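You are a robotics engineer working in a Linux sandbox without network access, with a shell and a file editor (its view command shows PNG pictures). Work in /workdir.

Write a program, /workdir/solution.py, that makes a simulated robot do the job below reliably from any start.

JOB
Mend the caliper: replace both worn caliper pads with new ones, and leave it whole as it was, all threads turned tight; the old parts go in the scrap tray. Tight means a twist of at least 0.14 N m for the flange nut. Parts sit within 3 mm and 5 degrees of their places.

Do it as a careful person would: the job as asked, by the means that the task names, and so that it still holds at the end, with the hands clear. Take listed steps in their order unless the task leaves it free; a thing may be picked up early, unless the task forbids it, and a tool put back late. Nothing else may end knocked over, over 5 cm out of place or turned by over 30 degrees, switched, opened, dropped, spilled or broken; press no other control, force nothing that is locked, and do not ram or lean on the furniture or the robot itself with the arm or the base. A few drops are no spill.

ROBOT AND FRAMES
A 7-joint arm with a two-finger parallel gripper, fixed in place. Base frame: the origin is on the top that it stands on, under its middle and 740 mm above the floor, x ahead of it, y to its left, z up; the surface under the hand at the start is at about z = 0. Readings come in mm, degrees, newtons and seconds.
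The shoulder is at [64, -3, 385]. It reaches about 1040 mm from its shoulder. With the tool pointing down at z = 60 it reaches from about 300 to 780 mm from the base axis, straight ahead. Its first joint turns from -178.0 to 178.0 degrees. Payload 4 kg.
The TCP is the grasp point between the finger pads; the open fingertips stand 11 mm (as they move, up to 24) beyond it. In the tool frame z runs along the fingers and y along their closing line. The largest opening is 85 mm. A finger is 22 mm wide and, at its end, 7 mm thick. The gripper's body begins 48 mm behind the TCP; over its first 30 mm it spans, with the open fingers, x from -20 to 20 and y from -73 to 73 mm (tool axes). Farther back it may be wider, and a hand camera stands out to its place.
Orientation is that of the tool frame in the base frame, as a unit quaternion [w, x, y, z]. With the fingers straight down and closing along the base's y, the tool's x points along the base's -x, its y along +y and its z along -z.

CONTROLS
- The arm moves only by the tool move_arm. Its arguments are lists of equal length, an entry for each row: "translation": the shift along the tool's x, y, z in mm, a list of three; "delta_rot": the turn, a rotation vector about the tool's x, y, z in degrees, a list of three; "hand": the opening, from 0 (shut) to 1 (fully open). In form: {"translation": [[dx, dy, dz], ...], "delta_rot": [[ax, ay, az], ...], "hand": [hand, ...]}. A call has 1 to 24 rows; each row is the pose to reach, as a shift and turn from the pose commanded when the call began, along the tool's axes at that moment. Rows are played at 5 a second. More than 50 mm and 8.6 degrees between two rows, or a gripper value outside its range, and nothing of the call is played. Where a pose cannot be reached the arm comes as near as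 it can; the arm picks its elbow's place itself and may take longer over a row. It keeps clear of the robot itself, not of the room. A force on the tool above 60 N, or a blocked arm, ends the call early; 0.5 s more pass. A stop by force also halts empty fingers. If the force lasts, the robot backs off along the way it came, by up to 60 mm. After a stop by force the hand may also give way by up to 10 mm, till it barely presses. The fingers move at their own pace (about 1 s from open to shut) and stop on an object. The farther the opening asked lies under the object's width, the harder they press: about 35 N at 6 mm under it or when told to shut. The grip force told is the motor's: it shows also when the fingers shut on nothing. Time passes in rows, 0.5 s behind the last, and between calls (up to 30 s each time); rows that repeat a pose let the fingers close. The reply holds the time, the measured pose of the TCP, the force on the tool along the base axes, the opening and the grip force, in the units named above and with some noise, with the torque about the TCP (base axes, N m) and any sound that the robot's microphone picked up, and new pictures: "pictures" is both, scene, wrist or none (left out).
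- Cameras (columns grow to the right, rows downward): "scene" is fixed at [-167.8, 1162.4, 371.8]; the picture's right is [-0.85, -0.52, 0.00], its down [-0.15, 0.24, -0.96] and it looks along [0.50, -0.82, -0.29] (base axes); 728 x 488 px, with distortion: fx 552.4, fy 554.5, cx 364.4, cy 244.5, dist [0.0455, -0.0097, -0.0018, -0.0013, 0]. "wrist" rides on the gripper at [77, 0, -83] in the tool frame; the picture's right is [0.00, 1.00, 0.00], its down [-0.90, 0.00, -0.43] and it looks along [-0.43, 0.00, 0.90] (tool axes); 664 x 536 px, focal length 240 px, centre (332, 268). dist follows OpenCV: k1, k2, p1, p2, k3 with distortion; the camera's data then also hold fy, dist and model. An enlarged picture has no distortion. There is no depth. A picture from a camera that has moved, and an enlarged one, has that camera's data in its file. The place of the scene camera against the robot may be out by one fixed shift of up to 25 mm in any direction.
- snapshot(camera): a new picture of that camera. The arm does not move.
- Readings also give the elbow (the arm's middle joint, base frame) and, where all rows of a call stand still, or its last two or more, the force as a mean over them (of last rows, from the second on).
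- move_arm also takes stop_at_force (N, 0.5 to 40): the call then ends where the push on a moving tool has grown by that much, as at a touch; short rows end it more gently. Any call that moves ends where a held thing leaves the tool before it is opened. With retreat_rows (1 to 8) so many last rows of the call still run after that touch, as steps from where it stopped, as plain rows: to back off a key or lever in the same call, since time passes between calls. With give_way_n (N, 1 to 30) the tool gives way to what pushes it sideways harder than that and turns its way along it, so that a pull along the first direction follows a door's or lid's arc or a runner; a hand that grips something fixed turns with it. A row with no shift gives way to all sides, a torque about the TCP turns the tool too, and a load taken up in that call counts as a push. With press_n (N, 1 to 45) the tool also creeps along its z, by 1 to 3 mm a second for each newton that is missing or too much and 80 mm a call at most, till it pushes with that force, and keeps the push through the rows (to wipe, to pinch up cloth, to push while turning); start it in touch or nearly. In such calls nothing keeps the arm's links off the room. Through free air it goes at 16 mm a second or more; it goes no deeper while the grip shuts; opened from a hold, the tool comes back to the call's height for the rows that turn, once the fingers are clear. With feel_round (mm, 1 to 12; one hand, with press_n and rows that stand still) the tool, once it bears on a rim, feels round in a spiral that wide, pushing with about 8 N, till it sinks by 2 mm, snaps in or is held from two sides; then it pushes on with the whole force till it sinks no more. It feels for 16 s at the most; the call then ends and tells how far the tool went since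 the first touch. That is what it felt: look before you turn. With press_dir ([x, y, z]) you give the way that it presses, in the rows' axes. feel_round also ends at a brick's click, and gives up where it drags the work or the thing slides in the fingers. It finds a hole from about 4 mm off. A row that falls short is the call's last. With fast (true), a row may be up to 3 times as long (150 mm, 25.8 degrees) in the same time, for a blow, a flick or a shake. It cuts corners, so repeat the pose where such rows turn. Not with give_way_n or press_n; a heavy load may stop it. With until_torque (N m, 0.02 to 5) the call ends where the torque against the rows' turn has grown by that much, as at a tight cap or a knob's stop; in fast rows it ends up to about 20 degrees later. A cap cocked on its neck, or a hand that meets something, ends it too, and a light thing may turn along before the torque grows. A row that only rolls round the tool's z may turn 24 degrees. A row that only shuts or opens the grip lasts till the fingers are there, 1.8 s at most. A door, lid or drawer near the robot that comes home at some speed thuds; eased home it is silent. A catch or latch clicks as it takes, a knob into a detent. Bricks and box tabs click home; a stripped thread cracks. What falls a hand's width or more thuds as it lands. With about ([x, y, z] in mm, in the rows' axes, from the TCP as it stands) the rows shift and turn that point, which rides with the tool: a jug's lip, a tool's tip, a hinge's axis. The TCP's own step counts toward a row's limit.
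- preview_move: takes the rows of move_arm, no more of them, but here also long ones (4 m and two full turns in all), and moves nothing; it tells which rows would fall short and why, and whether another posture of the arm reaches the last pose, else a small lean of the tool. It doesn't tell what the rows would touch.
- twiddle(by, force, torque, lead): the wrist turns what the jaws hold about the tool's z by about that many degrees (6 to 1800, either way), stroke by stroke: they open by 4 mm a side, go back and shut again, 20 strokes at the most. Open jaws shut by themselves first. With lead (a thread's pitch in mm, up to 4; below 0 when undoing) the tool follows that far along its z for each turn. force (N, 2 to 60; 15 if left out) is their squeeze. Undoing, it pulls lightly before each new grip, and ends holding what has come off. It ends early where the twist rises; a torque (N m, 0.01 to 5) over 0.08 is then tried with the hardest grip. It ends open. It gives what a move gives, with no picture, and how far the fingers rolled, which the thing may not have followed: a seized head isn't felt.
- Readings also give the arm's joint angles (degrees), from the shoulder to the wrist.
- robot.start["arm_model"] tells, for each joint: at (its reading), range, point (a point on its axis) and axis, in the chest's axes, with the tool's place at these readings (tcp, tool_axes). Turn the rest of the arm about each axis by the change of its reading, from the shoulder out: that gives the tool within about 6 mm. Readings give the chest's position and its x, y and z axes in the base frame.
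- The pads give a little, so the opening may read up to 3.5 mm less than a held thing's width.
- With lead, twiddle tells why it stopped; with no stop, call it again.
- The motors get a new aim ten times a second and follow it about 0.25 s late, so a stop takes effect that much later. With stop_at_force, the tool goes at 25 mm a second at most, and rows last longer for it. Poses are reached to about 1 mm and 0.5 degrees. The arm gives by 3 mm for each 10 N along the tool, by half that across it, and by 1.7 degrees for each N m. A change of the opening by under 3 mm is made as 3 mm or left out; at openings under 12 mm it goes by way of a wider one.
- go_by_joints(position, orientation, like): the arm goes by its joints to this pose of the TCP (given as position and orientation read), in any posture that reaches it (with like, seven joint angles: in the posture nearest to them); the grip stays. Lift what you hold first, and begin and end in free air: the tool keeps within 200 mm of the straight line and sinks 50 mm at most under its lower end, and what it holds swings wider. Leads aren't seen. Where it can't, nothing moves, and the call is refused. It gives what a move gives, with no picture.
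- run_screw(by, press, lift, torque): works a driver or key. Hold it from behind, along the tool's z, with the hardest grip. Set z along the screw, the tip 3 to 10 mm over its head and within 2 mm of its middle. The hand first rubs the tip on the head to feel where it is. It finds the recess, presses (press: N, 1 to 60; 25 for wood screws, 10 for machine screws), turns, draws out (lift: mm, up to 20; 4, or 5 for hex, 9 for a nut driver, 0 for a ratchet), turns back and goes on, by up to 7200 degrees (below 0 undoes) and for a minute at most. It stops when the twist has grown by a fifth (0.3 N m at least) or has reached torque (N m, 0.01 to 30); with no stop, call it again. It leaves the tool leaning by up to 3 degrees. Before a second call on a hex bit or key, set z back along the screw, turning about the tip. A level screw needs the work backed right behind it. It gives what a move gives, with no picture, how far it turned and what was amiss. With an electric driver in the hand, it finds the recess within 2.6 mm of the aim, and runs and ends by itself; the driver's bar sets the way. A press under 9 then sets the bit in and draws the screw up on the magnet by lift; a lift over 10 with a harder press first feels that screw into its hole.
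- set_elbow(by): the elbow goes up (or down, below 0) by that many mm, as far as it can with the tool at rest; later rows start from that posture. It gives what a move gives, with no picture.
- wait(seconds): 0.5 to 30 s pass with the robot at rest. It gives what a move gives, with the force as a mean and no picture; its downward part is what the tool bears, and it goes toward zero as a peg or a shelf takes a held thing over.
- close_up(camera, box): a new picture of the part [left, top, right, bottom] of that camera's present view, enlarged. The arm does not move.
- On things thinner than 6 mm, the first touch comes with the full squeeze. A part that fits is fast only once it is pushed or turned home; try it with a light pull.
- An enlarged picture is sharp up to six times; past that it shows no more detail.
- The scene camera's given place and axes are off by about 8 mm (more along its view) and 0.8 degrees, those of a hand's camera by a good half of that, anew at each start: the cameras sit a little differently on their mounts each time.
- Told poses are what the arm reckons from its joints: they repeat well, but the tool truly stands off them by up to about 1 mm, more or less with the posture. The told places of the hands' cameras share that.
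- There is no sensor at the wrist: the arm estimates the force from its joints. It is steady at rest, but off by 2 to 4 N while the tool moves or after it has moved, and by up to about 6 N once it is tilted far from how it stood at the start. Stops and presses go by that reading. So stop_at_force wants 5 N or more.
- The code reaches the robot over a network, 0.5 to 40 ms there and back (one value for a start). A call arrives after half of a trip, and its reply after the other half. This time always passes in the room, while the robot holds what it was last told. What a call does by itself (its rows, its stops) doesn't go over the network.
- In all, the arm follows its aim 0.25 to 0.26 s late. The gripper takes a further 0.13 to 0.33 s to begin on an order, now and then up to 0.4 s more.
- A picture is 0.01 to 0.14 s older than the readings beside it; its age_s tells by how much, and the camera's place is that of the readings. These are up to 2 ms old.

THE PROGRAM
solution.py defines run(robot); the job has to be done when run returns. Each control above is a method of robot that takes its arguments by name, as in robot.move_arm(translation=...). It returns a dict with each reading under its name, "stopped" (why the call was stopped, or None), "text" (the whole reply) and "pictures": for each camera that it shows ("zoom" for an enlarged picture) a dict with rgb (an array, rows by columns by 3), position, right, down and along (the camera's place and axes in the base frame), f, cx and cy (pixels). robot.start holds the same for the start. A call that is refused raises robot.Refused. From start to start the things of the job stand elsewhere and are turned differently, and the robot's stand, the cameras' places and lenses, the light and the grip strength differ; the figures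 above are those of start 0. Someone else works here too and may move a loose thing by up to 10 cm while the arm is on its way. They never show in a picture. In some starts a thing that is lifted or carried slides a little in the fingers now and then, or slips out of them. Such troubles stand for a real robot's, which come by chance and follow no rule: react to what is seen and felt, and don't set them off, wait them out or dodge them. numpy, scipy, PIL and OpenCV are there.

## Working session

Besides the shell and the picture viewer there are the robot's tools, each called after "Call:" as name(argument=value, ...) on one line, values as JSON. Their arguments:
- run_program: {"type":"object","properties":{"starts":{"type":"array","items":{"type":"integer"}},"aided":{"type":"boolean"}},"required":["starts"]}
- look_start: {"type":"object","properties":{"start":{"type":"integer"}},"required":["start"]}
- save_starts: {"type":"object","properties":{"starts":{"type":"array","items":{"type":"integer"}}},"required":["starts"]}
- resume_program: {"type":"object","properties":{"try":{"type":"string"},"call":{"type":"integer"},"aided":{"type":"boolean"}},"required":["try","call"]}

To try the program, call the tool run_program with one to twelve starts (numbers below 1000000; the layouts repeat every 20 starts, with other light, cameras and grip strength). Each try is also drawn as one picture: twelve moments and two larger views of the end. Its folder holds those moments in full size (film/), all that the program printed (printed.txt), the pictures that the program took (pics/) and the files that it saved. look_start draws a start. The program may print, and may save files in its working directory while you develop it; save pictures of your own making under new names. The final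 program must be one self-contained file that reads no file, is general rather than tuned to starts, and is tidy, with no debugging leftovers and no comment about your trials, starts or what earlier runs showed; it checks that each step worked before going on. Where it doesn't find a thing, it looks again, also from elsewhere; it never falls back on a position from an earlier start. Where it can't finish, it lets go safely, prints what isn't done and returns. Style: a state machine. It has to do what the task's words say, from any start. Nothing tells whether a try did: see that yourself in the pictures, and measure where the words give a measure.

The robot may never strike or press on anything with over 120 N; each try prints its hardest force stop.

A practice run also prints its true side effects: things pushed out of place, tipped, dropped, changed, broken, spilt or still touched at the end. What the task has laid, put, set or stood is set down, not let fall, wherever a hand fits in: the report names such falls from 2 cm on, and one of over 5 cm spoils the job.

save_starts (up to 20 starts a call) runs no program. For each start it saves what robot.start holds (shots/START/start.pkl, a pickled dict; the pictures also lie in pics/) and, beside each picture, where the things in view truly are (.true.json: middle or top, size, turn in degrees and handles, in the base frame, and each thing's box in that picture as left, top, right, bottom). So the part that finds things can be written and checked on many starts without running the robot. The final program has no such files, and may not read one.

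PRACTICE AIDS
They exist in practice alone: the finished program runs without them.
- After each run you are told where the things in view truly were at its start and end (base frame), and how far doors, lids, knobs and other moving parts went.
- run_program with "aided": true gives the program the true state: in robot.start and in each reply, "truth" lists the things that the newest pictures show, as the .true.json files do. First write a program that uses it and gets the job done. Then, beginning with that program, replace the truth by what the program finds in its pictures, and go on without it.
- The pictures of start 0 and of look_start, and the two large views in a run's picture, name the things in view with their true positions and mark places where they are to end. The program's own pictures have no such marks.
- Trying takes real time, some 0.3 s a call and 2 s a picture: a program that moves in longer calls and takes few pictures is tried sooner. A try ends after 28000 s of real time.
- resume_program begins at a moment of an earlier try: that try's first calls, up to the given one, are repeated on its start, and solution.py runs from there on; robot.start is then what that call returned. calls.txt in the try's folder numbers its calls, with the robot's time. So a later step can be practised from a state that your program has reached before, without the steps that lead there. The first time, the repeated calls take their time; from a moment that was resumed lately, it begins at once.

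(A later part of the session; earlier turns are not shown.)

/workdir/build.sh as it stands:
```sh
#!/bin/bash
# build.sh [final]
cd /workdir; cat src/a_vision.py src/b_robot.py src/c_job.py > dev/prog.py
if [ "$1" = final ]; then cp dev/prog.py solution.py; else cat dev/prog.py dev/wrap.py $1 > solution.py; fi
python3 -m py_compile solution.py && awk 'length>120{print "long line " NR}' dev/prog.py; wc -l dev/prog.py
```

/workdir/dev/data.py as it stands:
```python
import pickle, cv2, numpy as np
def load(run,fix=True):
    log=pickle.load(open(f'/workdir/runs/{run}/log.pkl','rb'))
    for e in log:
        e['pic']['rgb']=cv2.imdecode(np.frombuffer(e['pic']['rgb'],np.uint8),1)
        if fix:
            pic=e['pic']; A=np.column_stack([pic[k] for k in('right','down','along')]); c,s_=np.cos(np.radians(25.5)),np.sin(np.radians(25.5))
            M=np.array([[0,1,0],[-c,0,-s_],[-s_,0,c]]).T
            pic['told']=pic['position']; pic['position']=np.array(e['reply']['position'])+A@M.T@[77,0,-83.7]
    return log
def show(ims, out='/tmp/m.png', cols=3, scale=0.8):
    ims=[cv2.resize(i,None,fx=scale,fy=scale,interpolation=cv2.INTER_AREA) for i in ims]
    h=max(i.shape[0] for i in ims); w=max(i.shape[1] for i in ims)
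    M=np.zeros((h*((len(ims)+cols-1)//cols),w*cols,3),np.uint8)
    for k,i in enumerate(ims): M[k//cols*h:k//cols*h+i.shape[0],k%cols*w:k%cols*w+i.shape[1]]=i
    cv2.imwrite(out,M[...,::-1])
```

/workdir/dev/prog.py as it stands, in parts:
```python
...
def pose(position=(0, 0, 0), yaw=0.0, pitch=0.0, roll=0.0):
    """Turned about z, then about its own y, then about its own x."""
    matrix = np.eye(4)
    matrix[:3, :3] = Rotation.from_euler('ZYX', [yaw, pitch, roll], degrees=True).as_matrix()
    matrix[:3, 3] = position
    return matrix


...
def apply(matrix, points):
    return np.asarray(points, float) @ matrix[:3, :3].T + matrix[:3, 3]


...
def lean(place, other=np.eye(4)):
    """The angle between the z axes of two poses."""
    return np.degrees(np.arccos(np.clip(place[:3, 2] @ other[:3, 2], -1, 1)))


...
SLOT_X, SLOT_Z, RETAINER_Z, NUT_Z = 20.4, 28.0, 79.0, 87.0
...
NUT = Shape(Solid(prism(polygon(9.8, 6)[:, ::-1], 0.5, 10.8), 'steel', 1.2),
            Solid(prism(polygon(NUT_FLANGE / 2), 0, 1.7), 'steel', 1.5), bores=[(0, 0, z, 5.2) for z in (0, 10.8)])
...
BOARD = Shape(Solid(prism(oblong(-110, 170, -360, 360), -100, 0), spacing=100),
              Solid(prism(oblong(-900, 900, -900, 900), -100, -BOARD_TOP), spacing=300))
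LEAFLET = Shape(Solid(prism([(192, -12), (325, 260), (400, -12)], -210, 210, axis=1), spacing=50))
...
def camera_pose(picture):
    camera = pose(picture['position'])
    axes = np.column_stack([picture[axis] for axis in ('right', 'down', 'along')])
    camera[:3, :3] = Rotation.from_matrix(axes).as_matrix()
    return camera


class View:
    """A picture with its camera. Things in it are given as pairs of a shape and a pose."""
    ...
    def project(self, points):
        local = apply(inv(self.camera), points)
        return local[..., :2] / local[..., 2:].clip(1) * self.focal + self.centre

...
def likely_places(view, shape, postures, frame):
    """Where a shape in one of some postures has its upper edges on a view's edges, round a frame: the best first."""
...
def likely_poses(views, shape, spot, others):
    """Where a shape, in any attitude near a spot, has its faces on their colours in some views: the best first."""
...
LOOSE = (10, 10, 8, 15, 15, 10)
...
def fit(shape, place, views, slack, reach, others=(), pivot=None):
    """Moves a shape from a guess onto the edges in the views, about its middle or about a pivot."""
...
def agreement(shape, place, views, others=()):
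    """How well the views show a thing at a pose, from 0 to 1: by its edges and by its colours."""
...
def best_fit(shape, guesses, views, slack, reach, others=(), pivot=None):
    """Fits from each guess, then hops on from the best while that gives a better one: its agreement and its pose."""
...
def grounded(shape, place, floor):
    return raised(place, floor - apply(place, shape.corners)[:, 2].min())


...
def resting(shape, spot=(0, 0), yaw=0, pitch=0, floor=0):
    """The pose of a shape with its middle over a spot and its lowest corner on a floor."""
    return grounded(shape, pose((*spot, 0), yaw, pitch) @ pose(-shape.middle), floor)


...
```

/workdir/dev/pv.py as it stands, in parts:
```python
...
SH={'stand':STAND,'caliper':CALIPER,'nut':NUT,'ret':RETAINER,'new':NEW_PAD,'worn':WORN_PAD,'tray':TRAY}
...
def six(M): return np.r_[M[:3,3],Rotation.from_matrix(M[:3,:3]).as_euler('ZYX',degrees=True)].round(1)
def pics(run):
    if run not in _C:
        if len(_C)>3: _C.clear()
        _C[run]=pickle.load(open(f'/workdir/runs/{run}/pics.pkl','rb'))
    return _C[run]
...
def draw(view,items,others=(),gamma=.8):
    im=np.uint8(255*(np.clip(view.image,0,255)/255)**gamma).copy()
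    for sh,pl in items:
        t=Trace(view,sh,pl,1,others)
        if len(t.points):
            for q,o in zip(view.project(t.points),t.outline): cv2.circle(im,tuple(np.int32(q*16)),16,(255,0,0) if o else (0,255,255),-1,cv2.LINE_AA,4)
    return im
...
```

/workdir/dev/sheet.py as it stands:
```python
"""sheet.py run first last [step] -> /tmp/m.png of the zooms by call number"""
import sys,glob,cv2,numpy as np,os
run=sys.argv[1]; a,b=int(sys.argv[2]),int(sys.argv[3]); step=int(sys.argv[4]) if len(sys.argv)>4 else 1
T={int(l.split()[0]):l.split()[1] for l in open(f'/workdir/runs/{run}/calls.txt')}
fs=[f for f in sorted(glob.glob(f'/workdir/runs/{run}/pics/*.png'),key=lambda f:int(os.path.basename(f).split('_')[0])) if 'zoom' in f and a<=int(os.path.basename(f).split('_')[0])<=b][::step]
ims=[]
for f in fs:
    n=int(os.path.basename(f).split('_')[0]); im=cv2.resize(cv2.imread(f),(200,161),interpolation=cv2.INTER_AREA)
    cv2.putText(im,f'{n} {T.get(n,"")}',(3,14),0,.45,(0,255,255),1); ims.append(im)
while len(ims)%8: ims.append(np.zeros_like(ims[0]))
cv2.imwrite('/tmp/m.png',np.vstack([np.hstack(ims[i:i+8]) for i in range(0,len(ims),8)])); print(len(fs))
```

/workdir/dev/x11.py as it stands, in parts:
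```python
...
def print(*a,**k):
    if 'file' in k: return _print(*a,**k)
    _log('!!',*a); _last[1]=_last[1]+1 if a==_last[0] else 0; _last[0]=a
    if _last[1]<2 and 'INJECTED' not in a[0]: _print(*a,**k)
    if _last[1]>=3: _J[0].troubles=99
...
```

```bash
cd /workdir; sed -n 60,175p runs/062_start1026/calls.txt | cut -c1-200; ls dev
```

```text
60 85.8 s snapshot
61 86.5 s close_up
62 88.0 s move_arm
63 99.7 s go_by_joints
64 101.6 s move_arm
65 101.6 s close_up
66 103.6 s move_arm
67 104.7 s move_arm
68 105.8 s move_arm
69 114.4 s move_arm
70 122.6 s move_arm
71 131.0 s move_arm
72 139.1 s move_arm
73 147.4 s move_arm
74 155.8 s move_arm
75 164.1 s move_arm
76 172.2 s move_arm
77 180.3 s move_arm
78 188.4 s move_arm
79 196.5 s move_arm
80 197.6 s move_arm
81 197.6 s close_up
82 200.7 s set_elbow
83 201.8 s move_arm
84 208.0 s go_by_joints
85 209.4 s move_arm
86 209.4 s close_up
87 210.8 s move_arm
88 212.8 s move_arm
89 213.9 s move_arm
90 215.0 s move_arm
91 216.5 s move_arm
92 217.5 s move_arm
93 219.0 s move_arm
94 220.0 s move_arm
95 222.2 s move_arm
96 223.8 s move_arm
97 225.7 s move_arm
98 226.8 s move_arm
99 232.0 s go_by_joints
100 233.7 s move_arm
101 233.7 s close_up
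102 234.8 s move_arm
103 241.5 s go_by_joints
104 242.8 s move_arm
105 242.8 s close_up
106 244.0 s move_arm
107 250.8 s go_by_joints
108 252.1 s move_arm
109 252.1 s close_up
110 263.6 s close_up
111 265.2 s move_arm
112 271.6 s go_by_joints
113 272.9 s move_arm
114 272.9 s close_up
115 273.2 s snapshot
116 273.6 s close_up
117 273.9 s close_up
118 274.2 s close_up
119 274.9 s close_up
120 275.7 s close_up
121 276.2 s close_up
122 277.9 s close_up
123 279.6 s close_up
124 282.1 s move_arm
125 288.4 s go_by_joints
126 290.0 s move_arm
127 290.0 s close_up
128 291.1 s move_arm
129 297.9 s go_by_joints
130 299.2 s move_arm
131 299.2 s close_up
132 300.3 s move_arm
133 307.1 s go_by_joints
134 308.5 s move_arm
135 308.5 s close_up
136 323.3 s move_arm
137 329.9 s go_by_joints
138 332.9 s move_arm
139 332.9 s close_up
140 336.8 s move_arm
141 336.8 s close_up
142 339.6 s move_arm
143 339.6 s close_up
144 341.8 s move_arm
145 343.8 s move_arm
146 344.9 s move_arm
147 346.0 s move_arm
148 347.5 s move_arm
149 349.0 s move_arm
150 351.0 s move_arm
151 352.1 s move_arm
152 359.5 s go_by_joints
153 360.9 s move_arm
154 360.9 s close_up
155 362.0 s move_arm
156 368.7 s go_by_joints
157 370.0 s move_arm
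158 370.1 s close_up
159 371.2 s move_arm
160 378.1 s go_by_joints
161 379.4 s move_arm
162 379.4 s close_up
163 393.5 s close_up
164 396.1 s move_arm
165 402.3 s go_by_joints
166 404.1 s move_arm
167 404.1 s close_up
168 404.6 s snapshot
169 404.9 s close_up
170 405.6 s close_up
171 406.0 s close_up
172 406.5 s close_up
173 407.2 s close_up
174 408.1 s close_up
175 408.8 s close_up
base.py
c1.py
c2.py
c3.py
col2.py
colours.py
core.py
data.py
e1.py
e2.py
e3.py
e4.py
e5.py
e6.py
e7.py
e8.py
ed.py
engine.py
geo.pkl
geo0.py
geo1.py
geo2.py
geo3.py
geo4.py
geo5.py
geo6.py
geo7.py
k1.py
k2.py
k3.py
k4.py
k5.py
k6.py
k7.py
k8.py
k9.py
m1.py
mkresume.py
model0.py
mont.py
prog.py
pv.py
reg.py
s1.py
s2.py
scenes.pkl
sheet.py
starts.py
t1.py
t10.py
t11.py
t12.py
t13.py
t14.py
t15.py
t16.py
t17.py
t18.py
t19.py
t2.py
t20.py
t21.py
t22.py
t23.py
t24.py
t3.py
t4.py
t5.py
t6.py
t7.py
t8.py
t9.py
wrap.py
x1.py
x10.py
x11.py
x12.py
x2.py
x3.py
x4.py
x5.py
x6.py
x7.py
x8.py
x9.py
```

```bash
cd /workdir; cp solution.py /tmp/solution_062.py; ./build.sh; cat dev/pv.py; cat lg.sh; cat dev/x11.py; cat dev/t17.py; nproc
```

```text
1510 dev/prog.py
"""pv.py run:pic ... -> /tmp/m.png with the logged fits"""
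import sys,pickle,importlib
from prog import *
from data import show
np.set_printoptions(legacy='1.25',suppress=True,linewidth=200,precision=2)
SH={'stand':STAND,'caliper':CALIPER,'nut':NUT,'ret':RETAINER,'new':NEW_PAD,'worn':WORN_PAD,'tray':TRAY}
_C={}
def six(M): return np.r_[M[:3,3],Rotation.from_matrix(M[:3,:3]).as_euler('ZYX',degrees=True)].round(1)
def pics(run):
    if run not in _C:
        if len(_C)>3: _C.clear()
        _C[run]=pickle.load(open(f'/workdir/runs/{run}/pics.pkl','rb'))
    return _C[run]
def view(run,n):
    e=pics(run)[n]; pic=dict(e,rgb=cv2.imdecode(np.frombuffer(e['jpg'],np.uint8),1))
    return View(pic,e['camera'],e['white'],e['hand'],e['gap']),e
def draw(view,items,others=(),gamma=.8):
    im=np.uint8(255*(np.clip(view.image,0,255)/255)**gamma).copy()
    for sh,pl in items:
        t=Trace(view,sh,pl,1,others)
        if len(t.points):
            for q,o in zip(view.project(t.points),t.outline): cv2.circle(im,tuple(np.int32(q*16)),16,(255,0,0) if o else (0,255,255),-1,cv2.LINE_AA,4)
    return im
if __name__=='__main__':
    ims=[]
    for a in sys.argv[1:]:
        run,ns=a.split(':')
        for n in ns.split(','):
            v,e=view(run,int(n)); f=e.get('fits',[])
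            im=draw(v,[(SH[x[0]],x[1]) for x in f],[(SH[a],b) for a,b in f[0][3]] if f else ())
            cv2.putText(im,f'{run} {n}',(5,20),0,.7,(255,255,255),2); ims.append(im)
    show(ims,cols=min(4,len(ims)),scale=.62 if len(ims)>2 else .9)
#!/bin/bash
sed -E 's/ +/ /g; s/\[ /[/g; s/ \]/]/g; s/\. / /g; s/\.\]/]/g; s/-0([] ])/0\1/g' /workdir/runs/$1/log.txt | cut -c1-170
_pull=Arm.pull; _lower=Arm.lower; _seen=set(); _P=0.4; _rng=[None]
def _chance(key):
    if _rng[0] is None: _rng[0]=np.random.default_rng(int(abs(_J[0].caliper[0,3])*1e4))
    if key in _seen: return False
    _seen.add(key); return _rng[0].random()<_P
def _release(self,what,h):
    rng=_rng[0]; d=rng.uniform(-1.5,1.5,2); a=rng.uniform(-2,2)
    t=pose((*d,0))@self.hand; t[:3,:3]=pose(yaw=a)[:3,:3]@t[:3,:3]; self.go(t,stop_at_force=10)
    with suppress(Trouble): self.set_fingers(self.gap+6)
    with suppress(Trouble): self.set_fingers(0)
    raise Trouble(f'INJECTED {what} {_J[0].part.kind.name} {h:.0f}')
def _drop(self,height):
    part=_J[0].part
    if not _chance((id(part),'take',part.slack is LEVEL)): return _pull(self,height)
    h=_rng[0].uniform(30,58) if part.kind is WORN_PADS else _rng[0].uniform(10,45); _pull(self,h)
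    _release(self,'take',h)
def _drop2(self,target,depth=0.0,beyond=0.0):
    job=_J[0]
    if beyond!=8 or not _chance((id(job.part),'put',depth>0)): return _lower(self,target,depth,beyond)
    h=depth+_rng[0].uniform(5,30); self.go(raised(target,h))
    _release(self,'put',h)
Arm.pull=_drop; Arm.lower=_drop2
MOST_TROUBLES=22
def _stop(self):
    if all(map(self.fitted,self.nuts+self.new)) and not self.grip and all(self.thread_left(n)<7.8 for n in self.nuts): _print('REACHED'); return State.DONE
    return _choose(self)
_choose=Job.choose; Job.choose=_stop
_last=[None,0]
def print(*a,**k):
    if 'file' in k: return _print(*a,**k)
    _log('!!',*a); _last[1]=_last[1]+1 if a==_last[0] else 0; _last[0]=a
    if _last[1]<2 and 'INJECTED' not in a[0]: _print(*a,**k)
    if _last[1]>=3: _J[0].troubles=99
MOST_STEPS=45
"""offline study on logged three-view sets; saves the scenes"""
import sys,time,re,glob,os
from pv import *
TN={'nut':'flange nut','ret':'pad retainer','new':'new caliper pad','worn':'worn caliper pad'}
def sets(run):
    L=open(f'/workdir/runs/{run}/log.txt').read().split('\n'); out=[]; seen=[]
    for i,l in enumerate(L):
        if 'STUDY' in l:
            m=re.search(r'fit (\w+) pic (\d+)',L[i-1]); e=pics(run)[int(m[2])]; p=e['fits'][-1][1]
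            if not any(k==m[1] and apart(p,q)<3 for k,q in seen): out.append((m[1],int(m[2])))
            seen.append((m[1],p))
    return out
scenes=pickle.load(open('scenes.pkl','rb')) if os.path.exists('scenes.pkl') else {}
for d in sorted(glob.glob('/workdir/runs/'+sys.argv[1]+'*')):
    run=os.path.basename(d)
    for kind,n in sets(run):
        vs=[view(run,k) for k in (n,n+1,n+2)]; views=[v for v,e in vs]; e=vs[0][1]; f=e['fits'][-1]
        others=[(SH[a],b) for a,b in f[3]]; shape=SH[kind]; spot=apply(f[4][0],shape.middle)
        tr=min([t for t in vs[2][1]['truth'] if t['name']==TN[kind]],key=lambda t:norm(t['centre']-spot))
        c=likely_poses(views,shape,spot,others+[(BOARD,e['caliper'])])
        s,q=best_fit(shape,[f[4][0]]+c[:8],views,LOOSE,8,others)
        first=[i for i,p in enumerate(c) if shape.travel(p,q)<15][:1]
        print(run,kind,n,round(s,2),six(inv(e['caliper'])@q),'err',(apply(q,shape.middle)-tr['centre']).round(1),round(lean(q)),tr['tilt'],first,flush=True)
        scenes[run,n]=dict(kind=kind,place=q,others=f[3],caliper=e['caliper'])
pickle.dump(scenes,open('scenes.pkl','wb'))
2
```

Call:
run_program(starts=[1026], aided=true)

```text
start 1026: the program ran to its end; ended at 1059 s after 491 calls; force stops 0; side effects: none; picture: runs/063_start1026/film.png
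truly, at the start (base frame, mm): pad retainer middle [225.0, 480.0, 92.0], turned -90.0 degrees; new caliper pad middle [186.0, 250.0, 45.0], turned -90.0 degrees; new caliper pad middle [261.0, 250.0, 45.0], turned -90.0 degrees; flange nut middle [225.0, 550.0, 104.0], turned -90.0 degrees; flange nut middle [225.0, 410.0, 104.0], turned -90.0 degrees; worn caliper pad middle [206.0, 480.0, 73.0], turned -90.0 degrees; worn caliper pad middle [244.0, 480.0, 73.0], turned 90.0 degrees; scrap top [225.0, 730.0, 16.0], turned -90.0 degrees; caliper leaflet middle [518.0, 496.0, 133.0], turned -87.0 degrees; brake caliper middle [225.0, 480.0, 63.0], turned -90.0 degrees; caliper board middle [255.0, 480.0, 13.0], turned -90.0 degrees
truly, at the end (base frame, mm): pad retainer middle [226.0, 481.0, 92.0], turned -90.0 degrees; new caliper pad middle [211.0, 481.0, 73.0], turned -90.0 degrees; new caliper pad middle [240.0, 481.0, 73.0], turned 90.0 degrees; flange nut middle [225.0, 551.0, 104.0], turned 41.0 degrees; flange nut middle [225.0, 411.0, 104.0], turned 41.0 degrees; worn caliper pad middle [225.0, 771.0, 20.0], turned 179.0 degrees; worn caliper pad middle [226.0, 699.0, 20.0], turned 0.0 degrees; scrap top [225.0, 730.0, 16.0], turned -90.0 degrees; brake caliper middle [225.0, 481.0, 63.0], turned -90.0 degrees; caliper board middle [255.0, 480.0, 13.0], turned -90.0 degrees; caliper leaflet middle [518.0, 496.0, 133.0], turned -87.0 degrees; scrap tray middle [225.0, 730.0, 27.0], turned -90.0 degrees
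clock 1059.2
```

```bash
cd /workdir; ./lg.sh 063_start1026 | head -40; cat runs/062_start1026/pics/127_zoom.json; echo; ls runs/062_start1026/pics/*.png | xargs -n1 basename | tr '\n' ' '; python3 dev/sheet.py 062_start1026 100 330
```

```text
0 == FIND_CALIPER
1 fit caliper pic 1 0.48 [228 483.5 12 0.2 0 0] err [3 3.5 -0.1] tilt 0 <<<<
4 swing from [41 14 -13 84 3 82 132] [140 63 793]
9 swung [50 14 -1 84 0 82 45] [318 319 440 -84]
10 fit caliper pic 3 0.37 [228.8 476.4 12 0.3 0 0] err [3.8 -3.6 -0.1] tilt 0 <<<<
12 swing from [50 14 -2 84 1 82 44] [129 72 794]
17 swung [53 14 3 85 -1 82 -44] [317 319 440 -174]
19 fit caliper pic 5 0.38 [221.9 476 12 0.2 0 0] err [-3.1 -4 -0.1] tilt 0 <<<<
21 swing from [52 14 2 85 0 82 -44] [124 75 794]
26 swung [54 14 4 85 -1 82 -134] [317 319 440 96]
28 fit caliper pic 7 0.33 [221.2 482.7 12 0.3 0 0] err [-3.8 2.7 -0.1] tilt 0 <<<<
31 fit caliper pic 9 0.51 [220.6 482.2 12 0.2 0 0] err [-4.4 2.2 -0.1] tilt 0 <<<<
31 == CALIBRATE
34 swing from [72 34 -5 86 3 60 -142] [137 225 732]
40 swung [69 35 -11 85 7 60 -55] [187 494 265 -154]
42 swing from [64 32 -11 92 7 57 -51] [160 195 744]
47 swung [64 31 -12 92 7 57 39] [212 453 265 -63]
50 swing from [60 35 -12 85 8 60 43] [184 207 729]
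55 swung [62 35 -9 86 6 60 134] [254 471 265 26]
56 mount [-3.3 -3.8 -2.2 0.2 0 -0.1] caliper [225.1 480.1 12 0 0 0] white [0.99, 1.01, 1.0]
56 == SURVEY
59 fit tray pic 20 0.44 [-0.3 250 0 0 0 0] err [-0.2 0.1 0] tilt 0
59 fit tray pic 21 0.43 [-0.4 250.3 0 -0.2 0 0] err [-0.3 0.4 0] tilt 0
59 fit tray pic 22 0.44 [-0.3 252.2 0 -0.1 0 0] err [-0.2 2.3 0] tilt 0
63 swing from [59 21 -3 84 1 76 119] [141 126 778]
69 swung [56 21 -8 83 3 76 15] [275 400 390 -100]
74 fit tray pic 25 0.57 [-0.1 250.1 0 0 0 0] err [0 0.2 0] tilt 0
76 swing from [65 39 -13 54 8 87 21] [178 237 712]
81 swung [76 39 13 54 -8 88 115] [252 545 390 1]
82 fit new pic 27 0.61 [-44.8 -229.6 0 0 0 0] err [-0.1 0.5 0] tilt 0
84 fit new pic 29 0.56 [30.2 -229.5 0 0.1 0 0] err [-0.2 0.6 0] tilt 0
84 == UNDO_NUT
87 swing from [75 28 13 86 -6 67 120] [116 189 757]
98 swung [64 28 -4 86 2 67 -98] [250 446 324 150]
100 caliper [0.3 0 0 -0.1]
100 fit nut pic 30 0.66 [0.1 -70 87.5 29.4 0 0] err [0.2 0.1 0.9] tilt 0
104 lower short 0.5 lateral [0.1 0.2] hand [0.2 -69.8 114.9 119.7 0.1 -0.1] F [1.7, 0.2, 0.2] q [71 41 4 107 -5 32 -123]
197 caliper [-0.1 -0.1 0 0.1]
197 fit nut pic 31 0.70 [0 -70.1 96.4 29.6 0 0] err [0.2 0 0.8] tilt 0
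197 == PARK
{"position": [391.6, 302.1, 303.6], "right": [-0.8282, -0.5605, 0.0039], "down": [-0.5047, 0.7488, 0.4295], "along": [-0.2436, 0.3538, -0.903], "f": 652.1, "cx": 327.9, "cy": 307.5, "age_s": 0.04}
000_scene.png 000_wrist.png 001_wrist.png 003_wrist.png 004_zoom.png 009_wrist.png 010_zoom.png 015_wrist.png 016_zoom.png 021_wrist.png 022_zoom.png 024_wrist.png 025_zoom.png 027_zoom.png 029_zoom.png 030_zoom.png 035_zoom.png 036_zoom.png 041_zoom.png 042_zoom.png 047_zoom.png 048_zoom.png 050_wrist.png 051_zoom.png 052_zoom.png 053_zoom.png 059_wrist.png 062_wrist.png 063_zoom.png 068_wrist.png 069_zoom.png 071_wrist.png 072_zoom.png 078_zoom.png 104_zoom.png 110_zoom.png 127_zoom.png 131_zoom.png 136_zoom.png 137_zoom.png 142_zoom.png 143_wrist.png 144_zoom.png 145_zoom.png 146_zoom.png 147_zoom.png 148_zoom.png 149_zoom.png 150_zoom.png 151_zoom.png 156_zoom.png 161_zoom.png 165_zoom.png 170_zoom.png 172_zoom.png 174_zoom.png 187_zoom.png 191_zoom.png 195_zoom.png 196_zoom.png 201_zoom.png 202_wrist.png 203_zoom.png 204_zoom.png 205_zoom.png 206_zoom.png 207_zoom.png 208_zoom.png 209_zoom.png 210_zoom.png 215_zoom.png 219_zoom.png 223_zoom.png 228_zoom.png 248_zoom.png 253_zoom.png 263_zoom.png 271_zoom.png 274_zoom.png 283_zoom.png 290_zoom.png 293_zoom.png 298_zoom.png 309_zoom.png 317_zoom.png 322_zoom.png 323_zoom.png 327_zoom.png 339_zoom.png 346_zoom.png 351_zoom.png 360_zoom.png 361_zoom.png 369_zoom.png 373_zoom.png 385_zoom.png 386_zoom.png 393_zoom.png 395_zoom.png 404_zoom.png 405_zoom.png 412_zoom.png 414_zoom.png 426_zoom.png 433_zoom.png 438_zoom.png 448_zoom.png 455_zoom.png 460_zoom.png 469_zoom.png 470_zoom.png 478_zoom.png 483_zoom.png 491_zoom.png 494_zoom.png 505_zoom.png 508_zoom.png 528_zoom.png 533_zoom.png 542_zoom.png 544_zoom.png 563_zoom.png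 567_zoom.png 576_zoom.png 577_zoom.png 584_zoom.png 588_zoom.png 597_zoom.png 600_zoom.png 611_zoom.png 614_zoom.png 633_zoom.png 638_zoom.png 647_zoom.png 649_zoom.png 665_zoom.png 669_zoom.png 670_zoom.png 671_zoom.png 673_zoom.png 674_zoom.png 675_zoom.png 676_zoom.png 677_zoom.png 52
```

View /tmp/m.png

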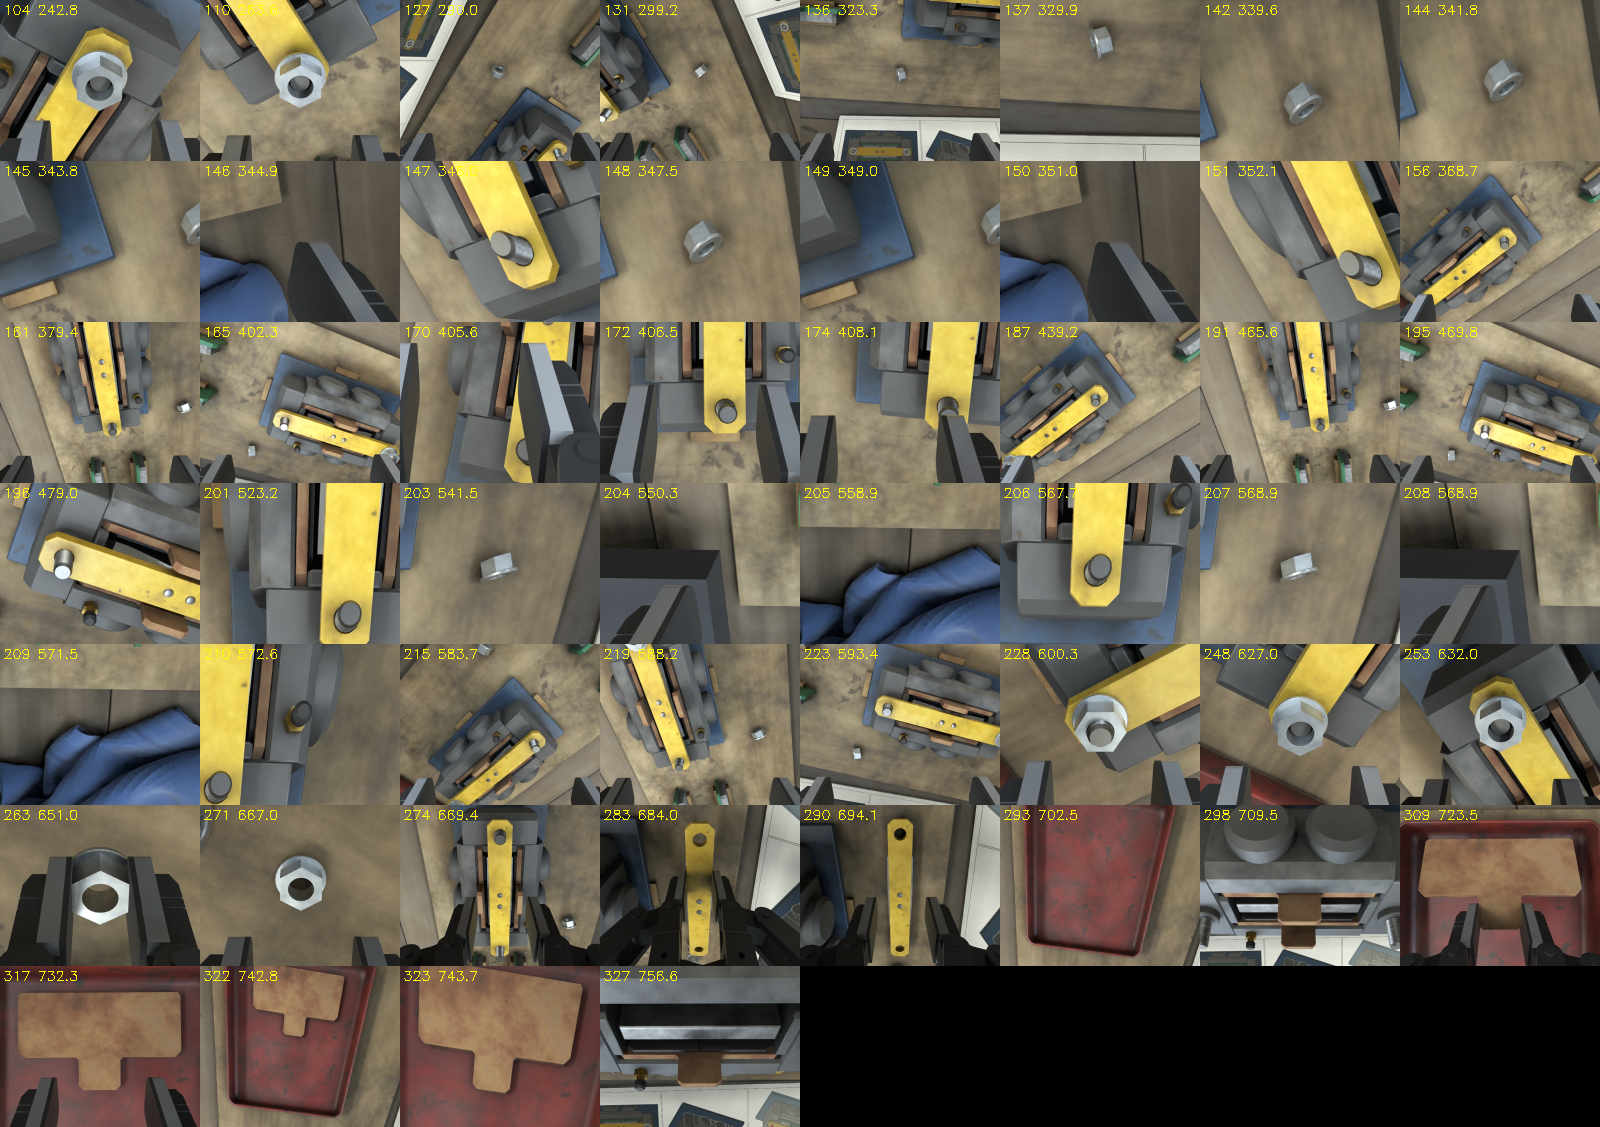

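```bash
cd /workdir/dev; cat > t25.py <<'E'
"""offline study on the pictures of a plain run, with the calibration of a logged run of the same start"""
import sys,json,time
from pv import *
run,ref='062_start1026','063_start1026'
e=pics(ref)[30]; caliper=e['caliper']; white=e['white']
def load(name):
    d=json.load(open(f'/workdir/runs/{run}/pics/{name}.json')); d['rgb']=cv2.imread(f'/workdir/runs/{run}/pics/{name}.png')[...,::-1]; return d
e0=pics(ref)[0]; told=inv(e0['hand'])@e0['camera']; mount=inv(told)@inv(e['hand'])@e['camera']
def V(name):
    p=load(name); hand=camera_pose(p)@inv(told); return View(p,camera_pose(p)@mount,white,hand,85)
others=[(SH[a],b) for a,b in e['fits'][-1][3]]
if __name__=='__main__':
    views=[V(n) for n in ('127_zoom','131_zoom','136_zoom')]
    # spot: the middle of the first view's box
    spot=apply(caliper,(112,-100,43))
    likely=likely_poses(views,NUT,spot,others+[(BOARD,caliper),(LEAFLET,caliper)])
    print(len(likely))
    for p in likely[:10]:
        q=fit(NUT,p,views,LOOSE,4,others)
        print(six(inv(caliper)@p),six(inv(caliper)@q),round(lean(q)),round(agreement(NUT,q,views,others),2))
    s,q=best_fit(NUT,likely[:24],views,LOOSE,4,others)
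    print(s,six(inv(caliper)@q),lean(q))
    ims=[]
    for v in views:
        im=draw(v,[(NUT,q)],others); c=np.int32(v.project(q[None,:3,3])[0]); 
        ims.append(cv2.resize(im[max(c[1]-50,0):c[1]+50,max(c[0]-50,0):c[0]+50],(500,500),interpolation=cv2.INTER_CUBIC))
    show(ims,cols=3,scale=1)
E
python3 t25.py
```

```text
51
[207.9 -48.   34.4  84.6  -2.5 -63.9] [206.1 -48.8  46.3 102.   12.1 -84.9] 85 0.23
[207.9 -49.8  41.6 116.6  47.6 -44.8] [206.2 -49.   45.8 111.2  66.7 -70. ] 82 0.23
[ 207.5  -50.2   33.7 -145.9   61.4   34.3] [207.8 -47.7  31.2 -81.5  60.5  84.7] 87 0.23
[ 208.6  -43.4   27.8 -116.7   64.8   45.1] [ 207.2  -41.1   34.7 -152.    87.6   13.6] 88 0.19
[201.9 -51.   46.4 -37.3  -1.8 -28. ] [203.9 -51.9  45.4 -29.2 -30.  -32.5] 43 0.19
[202.  -45.3  30.7 -39.2  -0.1 -23.3] [205.6 -42.   29.4 -33.6 -13.9  -1.7] 14 0.17
[208.1 -51.7  42.6  69.6   9.1 -71. ] [206.1 -48.3  46.2  77.4   2.1 -90.2] 90 0.21
[201.7 -46.2  29.4  48.2  28.9 -12.5] [205.5 -41.6  30.4  33.5  -6.3 -12.5] 14 0.17
[200.6 -52.4  34.7  28.5  22.1  -6.1] [205.2 -53.9  32.8  22.1  -4.6  -8.1] 9 0.21
[207.8 -44.6  30.5  65.7 -39.5 -58.2] [207.  -40.8  35.   98.3 -44.3 -84.1] 86 0.2
0.25710947525819 [209.8 -45.4  11.2 103.7  31.3 -83.7] 84.60869654874155
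```

View /tmp/m.png

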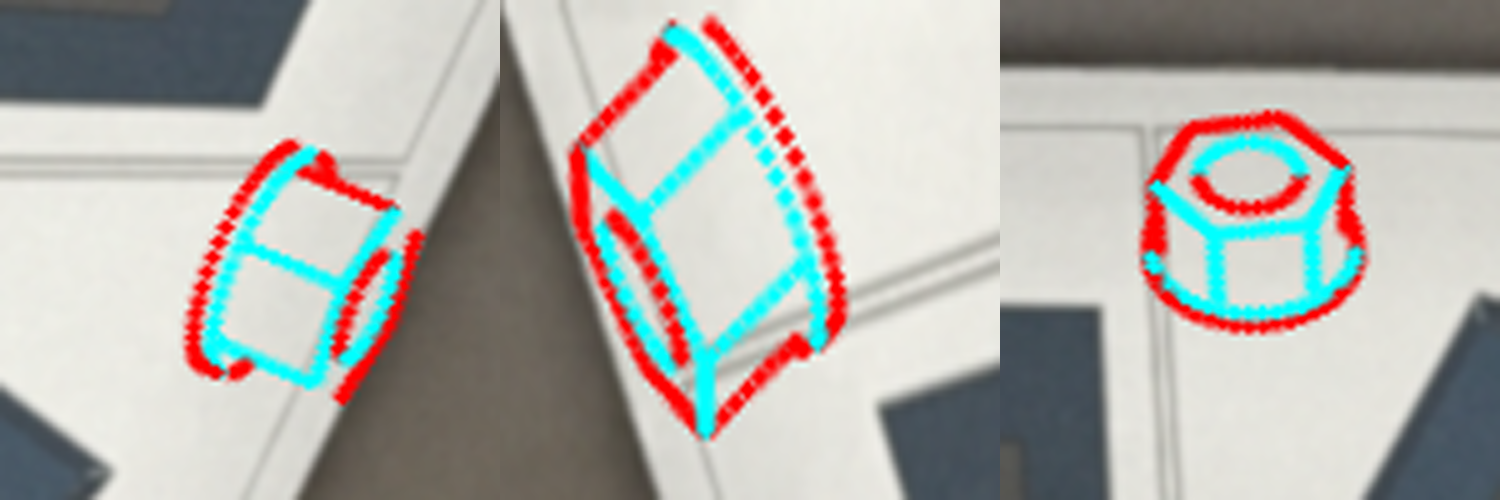

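```bash
cd /workdir/dev; python3 - <<'E'
import pickle,glob,re,os
s=pickle.load(open('scenes.pkl','rb'))
from collections import Counter
print(Counter(v['kind'] for v in s.values()))
print([k for k,v in s.items() if v['kind']=='nut'])
for f in sorted(glob.glob('/workdir/runs/*/log.txt')):
    L=open(f).read().split('\n')
    for i,l in enumerate(L):
        if 'STUDY' in l and 'fit nut' in L[i-1]: print(f.split('/')[3],re.sub(r' +',' ',L[i-1])[:110],'|',l.split()[2])
E
cat t22.py t23.py t24.py | head -120; df -h /workdir | tail -1
```

```text
Counter({'ret': 11, 'worn': 4, 'new': 2})
[]
055_start163 470 fit nut pic 48 0.48 [-25.6 67.4 80.2 122.2 0. 28.4] err [ 0.2 -0.5 4.6] tilt 180 <<<< | True
057_start160 1091 fit nut pic 101 0.67 [113.4 -99. 0.7 121.7 0.7 -0.5] err [ 0.5 0.5 -0. ] tilt 0 | True
057_start160 1353 fit nut pic 119 0.66 [ 115. -150.6 1. 3.5 -0.7 0.1] err [ 0.1 -0.2 0.2] tilt 0 | True
057_start161 1062 fit nut pic 109 0.64 [ 0.2 -69.8 96.6 -178. -0.2 0.3] err [ 0.2 -0.3 0.7] tilt 0 | True
057_start163 312 fit nut pic 32 0.66 [111.9 -99.5 1.2 124. 0.6 0. ] err [-0.3 -0.8 0.4] tilt 0 | True
057_start163 505 fit nut pic 39 0.65 [ 112.9 -149.4 1. -0.2 -0.1 -0.3] err [-0.3 -0.6 0.1] tilt 0 | True
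057_start163 1293 fit nut pic 141 0.63 [110.3 -98.1 0.9 128.3 0.1 0.5] err [ 0.1 -0.3 0. ] tilt 0 | True
057_start167 237 fit nut pic 28 0.67 [111.2 -98.7 1. 60.2 0.2 -0.3] err [0.3 0.3 0.1] tilt 0 | True
057_start167 497 fit nut pic 39 0.65 [ 112. -148.5 0.9 -4.2 -0.3 -0.6] err [ 0.1 -0.4 0. ] tilt 0 | True
057_start171 1220 fit nut pic 95 0.63 [ 112.9 -148.9 -0.1 -119.2 -0.7 -0. ] err [-0.3 0.3 -0.8] tilt 0 | True
057_start173 1131 fit nut pic 99 0.66 [111.7 -99.1 0.7 175.2 -0.8 0.7] err [ 0.5 -0.3 -0.4] tilt 0 | True
057_start173 1390 fit nut pic 119 0.60 [ 0.1 70.4 96.6 -64.5 -0.4 -0.1] err [ 0.2 -0.5 0.5] tilt 0 | True
058_start167 236 fit nut pic 28 0.58 [ 112.4 -101.2 3.4 -1.6 -0. -0.3] err [-0.5 -0.3 2.5] tilt 0 <<<< | True
058_start175 1064 fit nut pic 87 0.67 [ 113.8 -99.9 0.7 -123.8 -0.2 0.2] err [ 0.2 -0.1 -0.1] tilt 0 | True
058_start175 1136 fit nut pic 93 0.60 [ 0.2 -69.9 96.3 174.2 1. 0.2] err [0.6 0. 0.6] tilt 0 | True
058_start175 1356 fit nut pic 109 0.59 [ -0. 70. 96.4 -125.5 -0.3 0. ] err [ 0.5 -0. 0.7] tilt 0 | True
058_start176 386 fit nut pic 33 0.64 [ 111.3 -148.6 1.1 60. 0.7 -0.7] err [ 0.4 -0.3 0.6] tilt 0 | True
058_start179 239 fit nut pic 28 0.66 [ 111.1 -100.4 0.8 53.7 0.6 -1. ] err [-0.8 0.2 -0. ] tilt 0 | True
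058_start179 1216 fit nut pic 95 0.61 [ 0.4 70.1 96.4 -2.1 0.2 0.1] err [-0.1 -0.2 0.5] tilt 0 | True
058_start182 240 fit nut pic 28 0.66 [112.2 -98.7 0.7 61.5 0.9 -0.6] err [-0.1 -0.2 -0.4] tilt 0 | True
058_start182 1004 fit nut pic 82 0.35 [197. -65.5 69.8 -89.2 31.9 -79.8] err [90.1 83.2 64.1] tilt 0 <<<< | True
058_start182 1060 fit nut pic 89 0.66 [ 48. -154.7 0.7 -116.2 -0.4 0.5] err [-0.4 -0.1 -0.5] tilt 0 | True
058_start182 1161 fit nut pic 98 0.35 [ -29.7 -55.2 92.8 -63.6 -32.4 -126.1] err [-153.2 -0.2 83.5] tilt 180 <<<< | True
058_start182 1226 fit nut pic 110 0.42 [129.4 -55.5 6.1 34.8 -23.9 -16.2] err [-1.3 -1.1 4.3] tilt 180 <<<< | True
058_start182 1290 fit nut pic 114 0.42 [129.6 -54.3 5.9 53.6 -31.2 -16.3] err [-1.4 -1.2 3.8] tilt 180 <<<< | True
058_start182 1340 fit nut pic 117 0.42 [129.9 -54.6 5.8 55.4 -30.1 -18.5] err [-1.2 -1.4 3.6] tilt 180 <<<< | True
058_start182 1389 fit nut pic 120 0.39 [129.9 -54.1 6.5 59.9 -32.6 -17.6] err [-1.1 -1.4 4.3] tilt 180 <<<< | True
058_start182 1438 fit nut pic 123 0.41 [129.6 -54.4 6.2 57.6 -30.9 -17.1] err [-1.4 -1.5 4. ] tilt 180 <<<< | True
058_start186 333 fit nut pic 37 0.69 [ 113.7 -98.7 1. -179.5 -0. 0.5] err [-1. -0.8 -0.5] tilt 0 | True
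058_start186 932 fit nut pic 78 0.70 [113. -99.1 1.1 180. -0.4 0.5] err [-0.6 -0.2 -0.4] tilt 0 | True
058_start186 992 fit nut pic 82 0.29 [209.3 -46.1 11.1 113.4 64. -68.5] err [ 91.2 103.6 5.1] tilt 0 <<<< | False
058_start186 1045 fit nut pic 89 0.68 [ 57.7 -133.8 1. 57.4 0.3 0.5] err [-0.9 -0. -0.5] tilt 0 | True
058_start186 1300 fit nut pic 107 0.68 [ 111.1 -151.3 1.7 179.8 -0.2 0.5] err [-0.4 -0.4 0.2] tilt 0 | True
061_start182 1262 fit nut pic 0 0.65 [127.7 -55.2 10.6 145.8 0.3 179.6] err [-0.4 -0.9 -1.4] tilt 180 | True
"""replay of the calibration of runs"""
import sys,re,glob,os
from pv import *
def parts(shape,place,v,others):
    tr=Trace(v,shape,place,1,others); e=tr.pull(np.zeros(len(tr.points)),.5)[1]
    pts,w=v.faces(shape,place,others); rgb=v.sample(v.project(pts)); c=likenesses(rgb,w)
    t=np.log((rgb[...,::2]+8)/(rgb[...,1:2]+8))
    return f"e{e.mean():.2f} c{c.mean():.2f} grey {np.median(t[w=='grey'],0).round(3).tolist()} lum {np.median(rgb[w=='grey']):.0f}"
np.set_printoptions(precision=3)
for a in sys.argv[1:]:
  for d in sorted(glob.glob('/workdir/runs/'+a+'*')):
    run=os.path.basename(d); P=pics(run)
    n=[i for i,e in enumerate(P) if 'fits' not in e and i>8 and 'fits' in P[i-1]]
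    n=[i for i in n if all('fits' not in P[k] for k in range(i,i+8))][0]
    vs=[view(run,k)[0] for k in range(n,n+8)]; views,fv=vs[::2],vs[1::2]
    m,c=calibrate(views,fv,P[n]['caliper']); r=[(RETAINER,raised(c,RETAINER_Z))]
    print(run,'white',P[n]['white'].round(3).tolist(),'mount',six(m),[round(agreement(CALIPER,c,[v],r),2) for v in views],parts(CALIPER,c,views[1],r),flush=True)
    if len(sys.argv)==2 and len(a)>8: show([draw(v,[(CALIPER,c)],r) for v in views],cols=4,scale=.62)
import pickle,glob,os,re,numpy as np
seen={}
for d in sorted(glob.glob('/workdir/runs/*'),reverse=True):
    s=d.split('start')[-1]
    if s in seen or not os.path.exists(d+'/pics.pkl'): continue
    try: P=pickle.load(open(d+'/pics.pkl','rb'))
    except Exception: continue
    a,b=P[0]['white'],P[-1]['white']
    if np.allclose(a,b): continue
    t=np.log(b/a); sc=[e['fits'][0][2] for e in P[:10] if 'fits' in e]
    seen[s]=(round(t[0]-t[1],3),round(t[2]-t[1],3),os.path.basename(d),np.round(sc,2).tolist())
L=sorted(seen.values(),key=lambda e:e[1]); print(len(L))
for e in L[:8]+L[-4:]: print(e)
print(np.percentile([e[0] for e in L],[0,10,50,90,100]),np.percentile([e[1] for e in L],[0,10,50,90,100]))
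from pv import *
v,e=view('058_start176',73); f=e['fits'][0]; others=[(SH[a],b) for a,b in f[3]]
pivot=v.hand@pose((0,0,-15))
for shift in range(-90,91,15):
    g=pivot@pose((shift,0,0))@inv(pivot)@f[4][0]
    s,p=best_fit(RETAINER,[raised(g,-d) for d in (0,5,10)],[v],GRIPPED,4,others,pivot); print(shift,round(s,2),six(inv(v.hand)@p))
/dev/vda        252G   15G   67G  19% /
```

```bash
cd /workdir/dev; cat > t26.py <<'E'
from t25 import *
ims=[]
for w,zs,z2 in (('143_wrist',(144,145,146),(148,149,150,151)),('202_wrist',(203,204,205),(207,208,209,210))):
    v=V(w)
    for floor,slack in ((0,LOOSE),(RETAINER_Z,LOOSE)):
        postures=[resting(NUT,(0,0),yaw,0,floor) for yaw in range(0,60,4)]
        c=likely_places(v,NUT,postures,caliper)[:6]
        print(w,floor,[six(inv(caliper)@p)[:3].round().tolist() for p in c])
        if floor:
            for p in c[:3]:
                z=V(f'{z2[-1]}_zoom')
                s,q=best_fit(NUT,[p@pose(yaw=t) for t in (0,20,40)],[z],slack,8,others)
                print('  ',round(s,2),six(inv(caliper)@q))
                if s>.25: ims.append(draw(z,[(NUT,q)],others))
        else:
            z=V(f'{z2[0]}_zoom'); p=c[0]
            s,q=best_fit(NUT,[p@pose(yaw=t) for t in (0,20,40)],[z],slack,8,others)
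            print('  ',round(s,2),six(inv(caliper)@q)); ims.append(draw(z,[(NUT,q)],others))
            t0=time.time()
            g=[grounded(NUT,pose(apply(p,NUT.middle),yaw,105)@pose(yaw=t)@pose(-NUT.middle),12) for yaw in range(0,360,45) for t in (0,30)]
            s,q=best_fit(NUT,g,[z],slack,8,others)
            print('  side',round(s,2),six(inv(caliper)@q),round(lean(q)),time.time()-t0); ims.append(draw(z,[(NUT,q)],others))
show(ims,cols=4,scale=.6)
E
python3 t26.py
```

```text
143_wrist 0 [[31.0, -231.0, 0.0], [12.0, -9.0, 0.0], [114.0, -98.0, 0.0], [31.0, -198.0, 0.0], [-42.0, -54.0, 0.0], [-34.0, -46.0, 0.0]]
   0.0 [  31. -231.    0.   24.    0.    0.]
  side 0.0 [  25.8 -231.    11.   180.    75.   180. ] 105 0.18384933471679688
143_wrist 79.0 [[-2.0, -72.0, 79.0], [-12.0, -206.0, 79.0], [-12.0, -183.0, 79.0], [110.0, -110.0, 79.0], [-24.0, -51.0, 79.0], [36.0, -46.0, 79.0]]
   0.44 [ -3.9 -95.3  94.7 -12.3  -3.4  -0.2]
   0.0 [ -12.5 -205.5   79.    32.     0.     0. ]
   0.0 [ -12.5 -183.    79.    28.     0.     0. ]
202_wrist 0 [[8.0, -58.0, 0.0], [116.0, -94.0, 0.0], [-53.0, 16.0, 0.0], [-17.0, -36.0, 0.0], [-35.0, -34.0, 0.0], [50.0, -24.0, 0.0]]
   0.0 [  8.5 -58.5   0.   36.    0.    0. ]
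  side 0.0 [  3.3 -58.5  11.  180.   75.  180. ] 105 0.18008637428283691
202_wrist 79.0 [[-2.0, -70.0, 79.0], [34.0, -46.0, 79.0], [79.0, -98.0, 79.0], [24.0, -69.0, 79.0], [-47.0, -34.0, 79.0], [180.0, -154.0, 79.0]]
   0.49 [ 30.2 -47.9  86.2  35.5 -30.3   1.8]
   0.54 [ 33.3 -49.9  63.3  76.    8.   -9.3]
   0.0 [ 79.  -97.5  79.   24.    0.    0. ]
```

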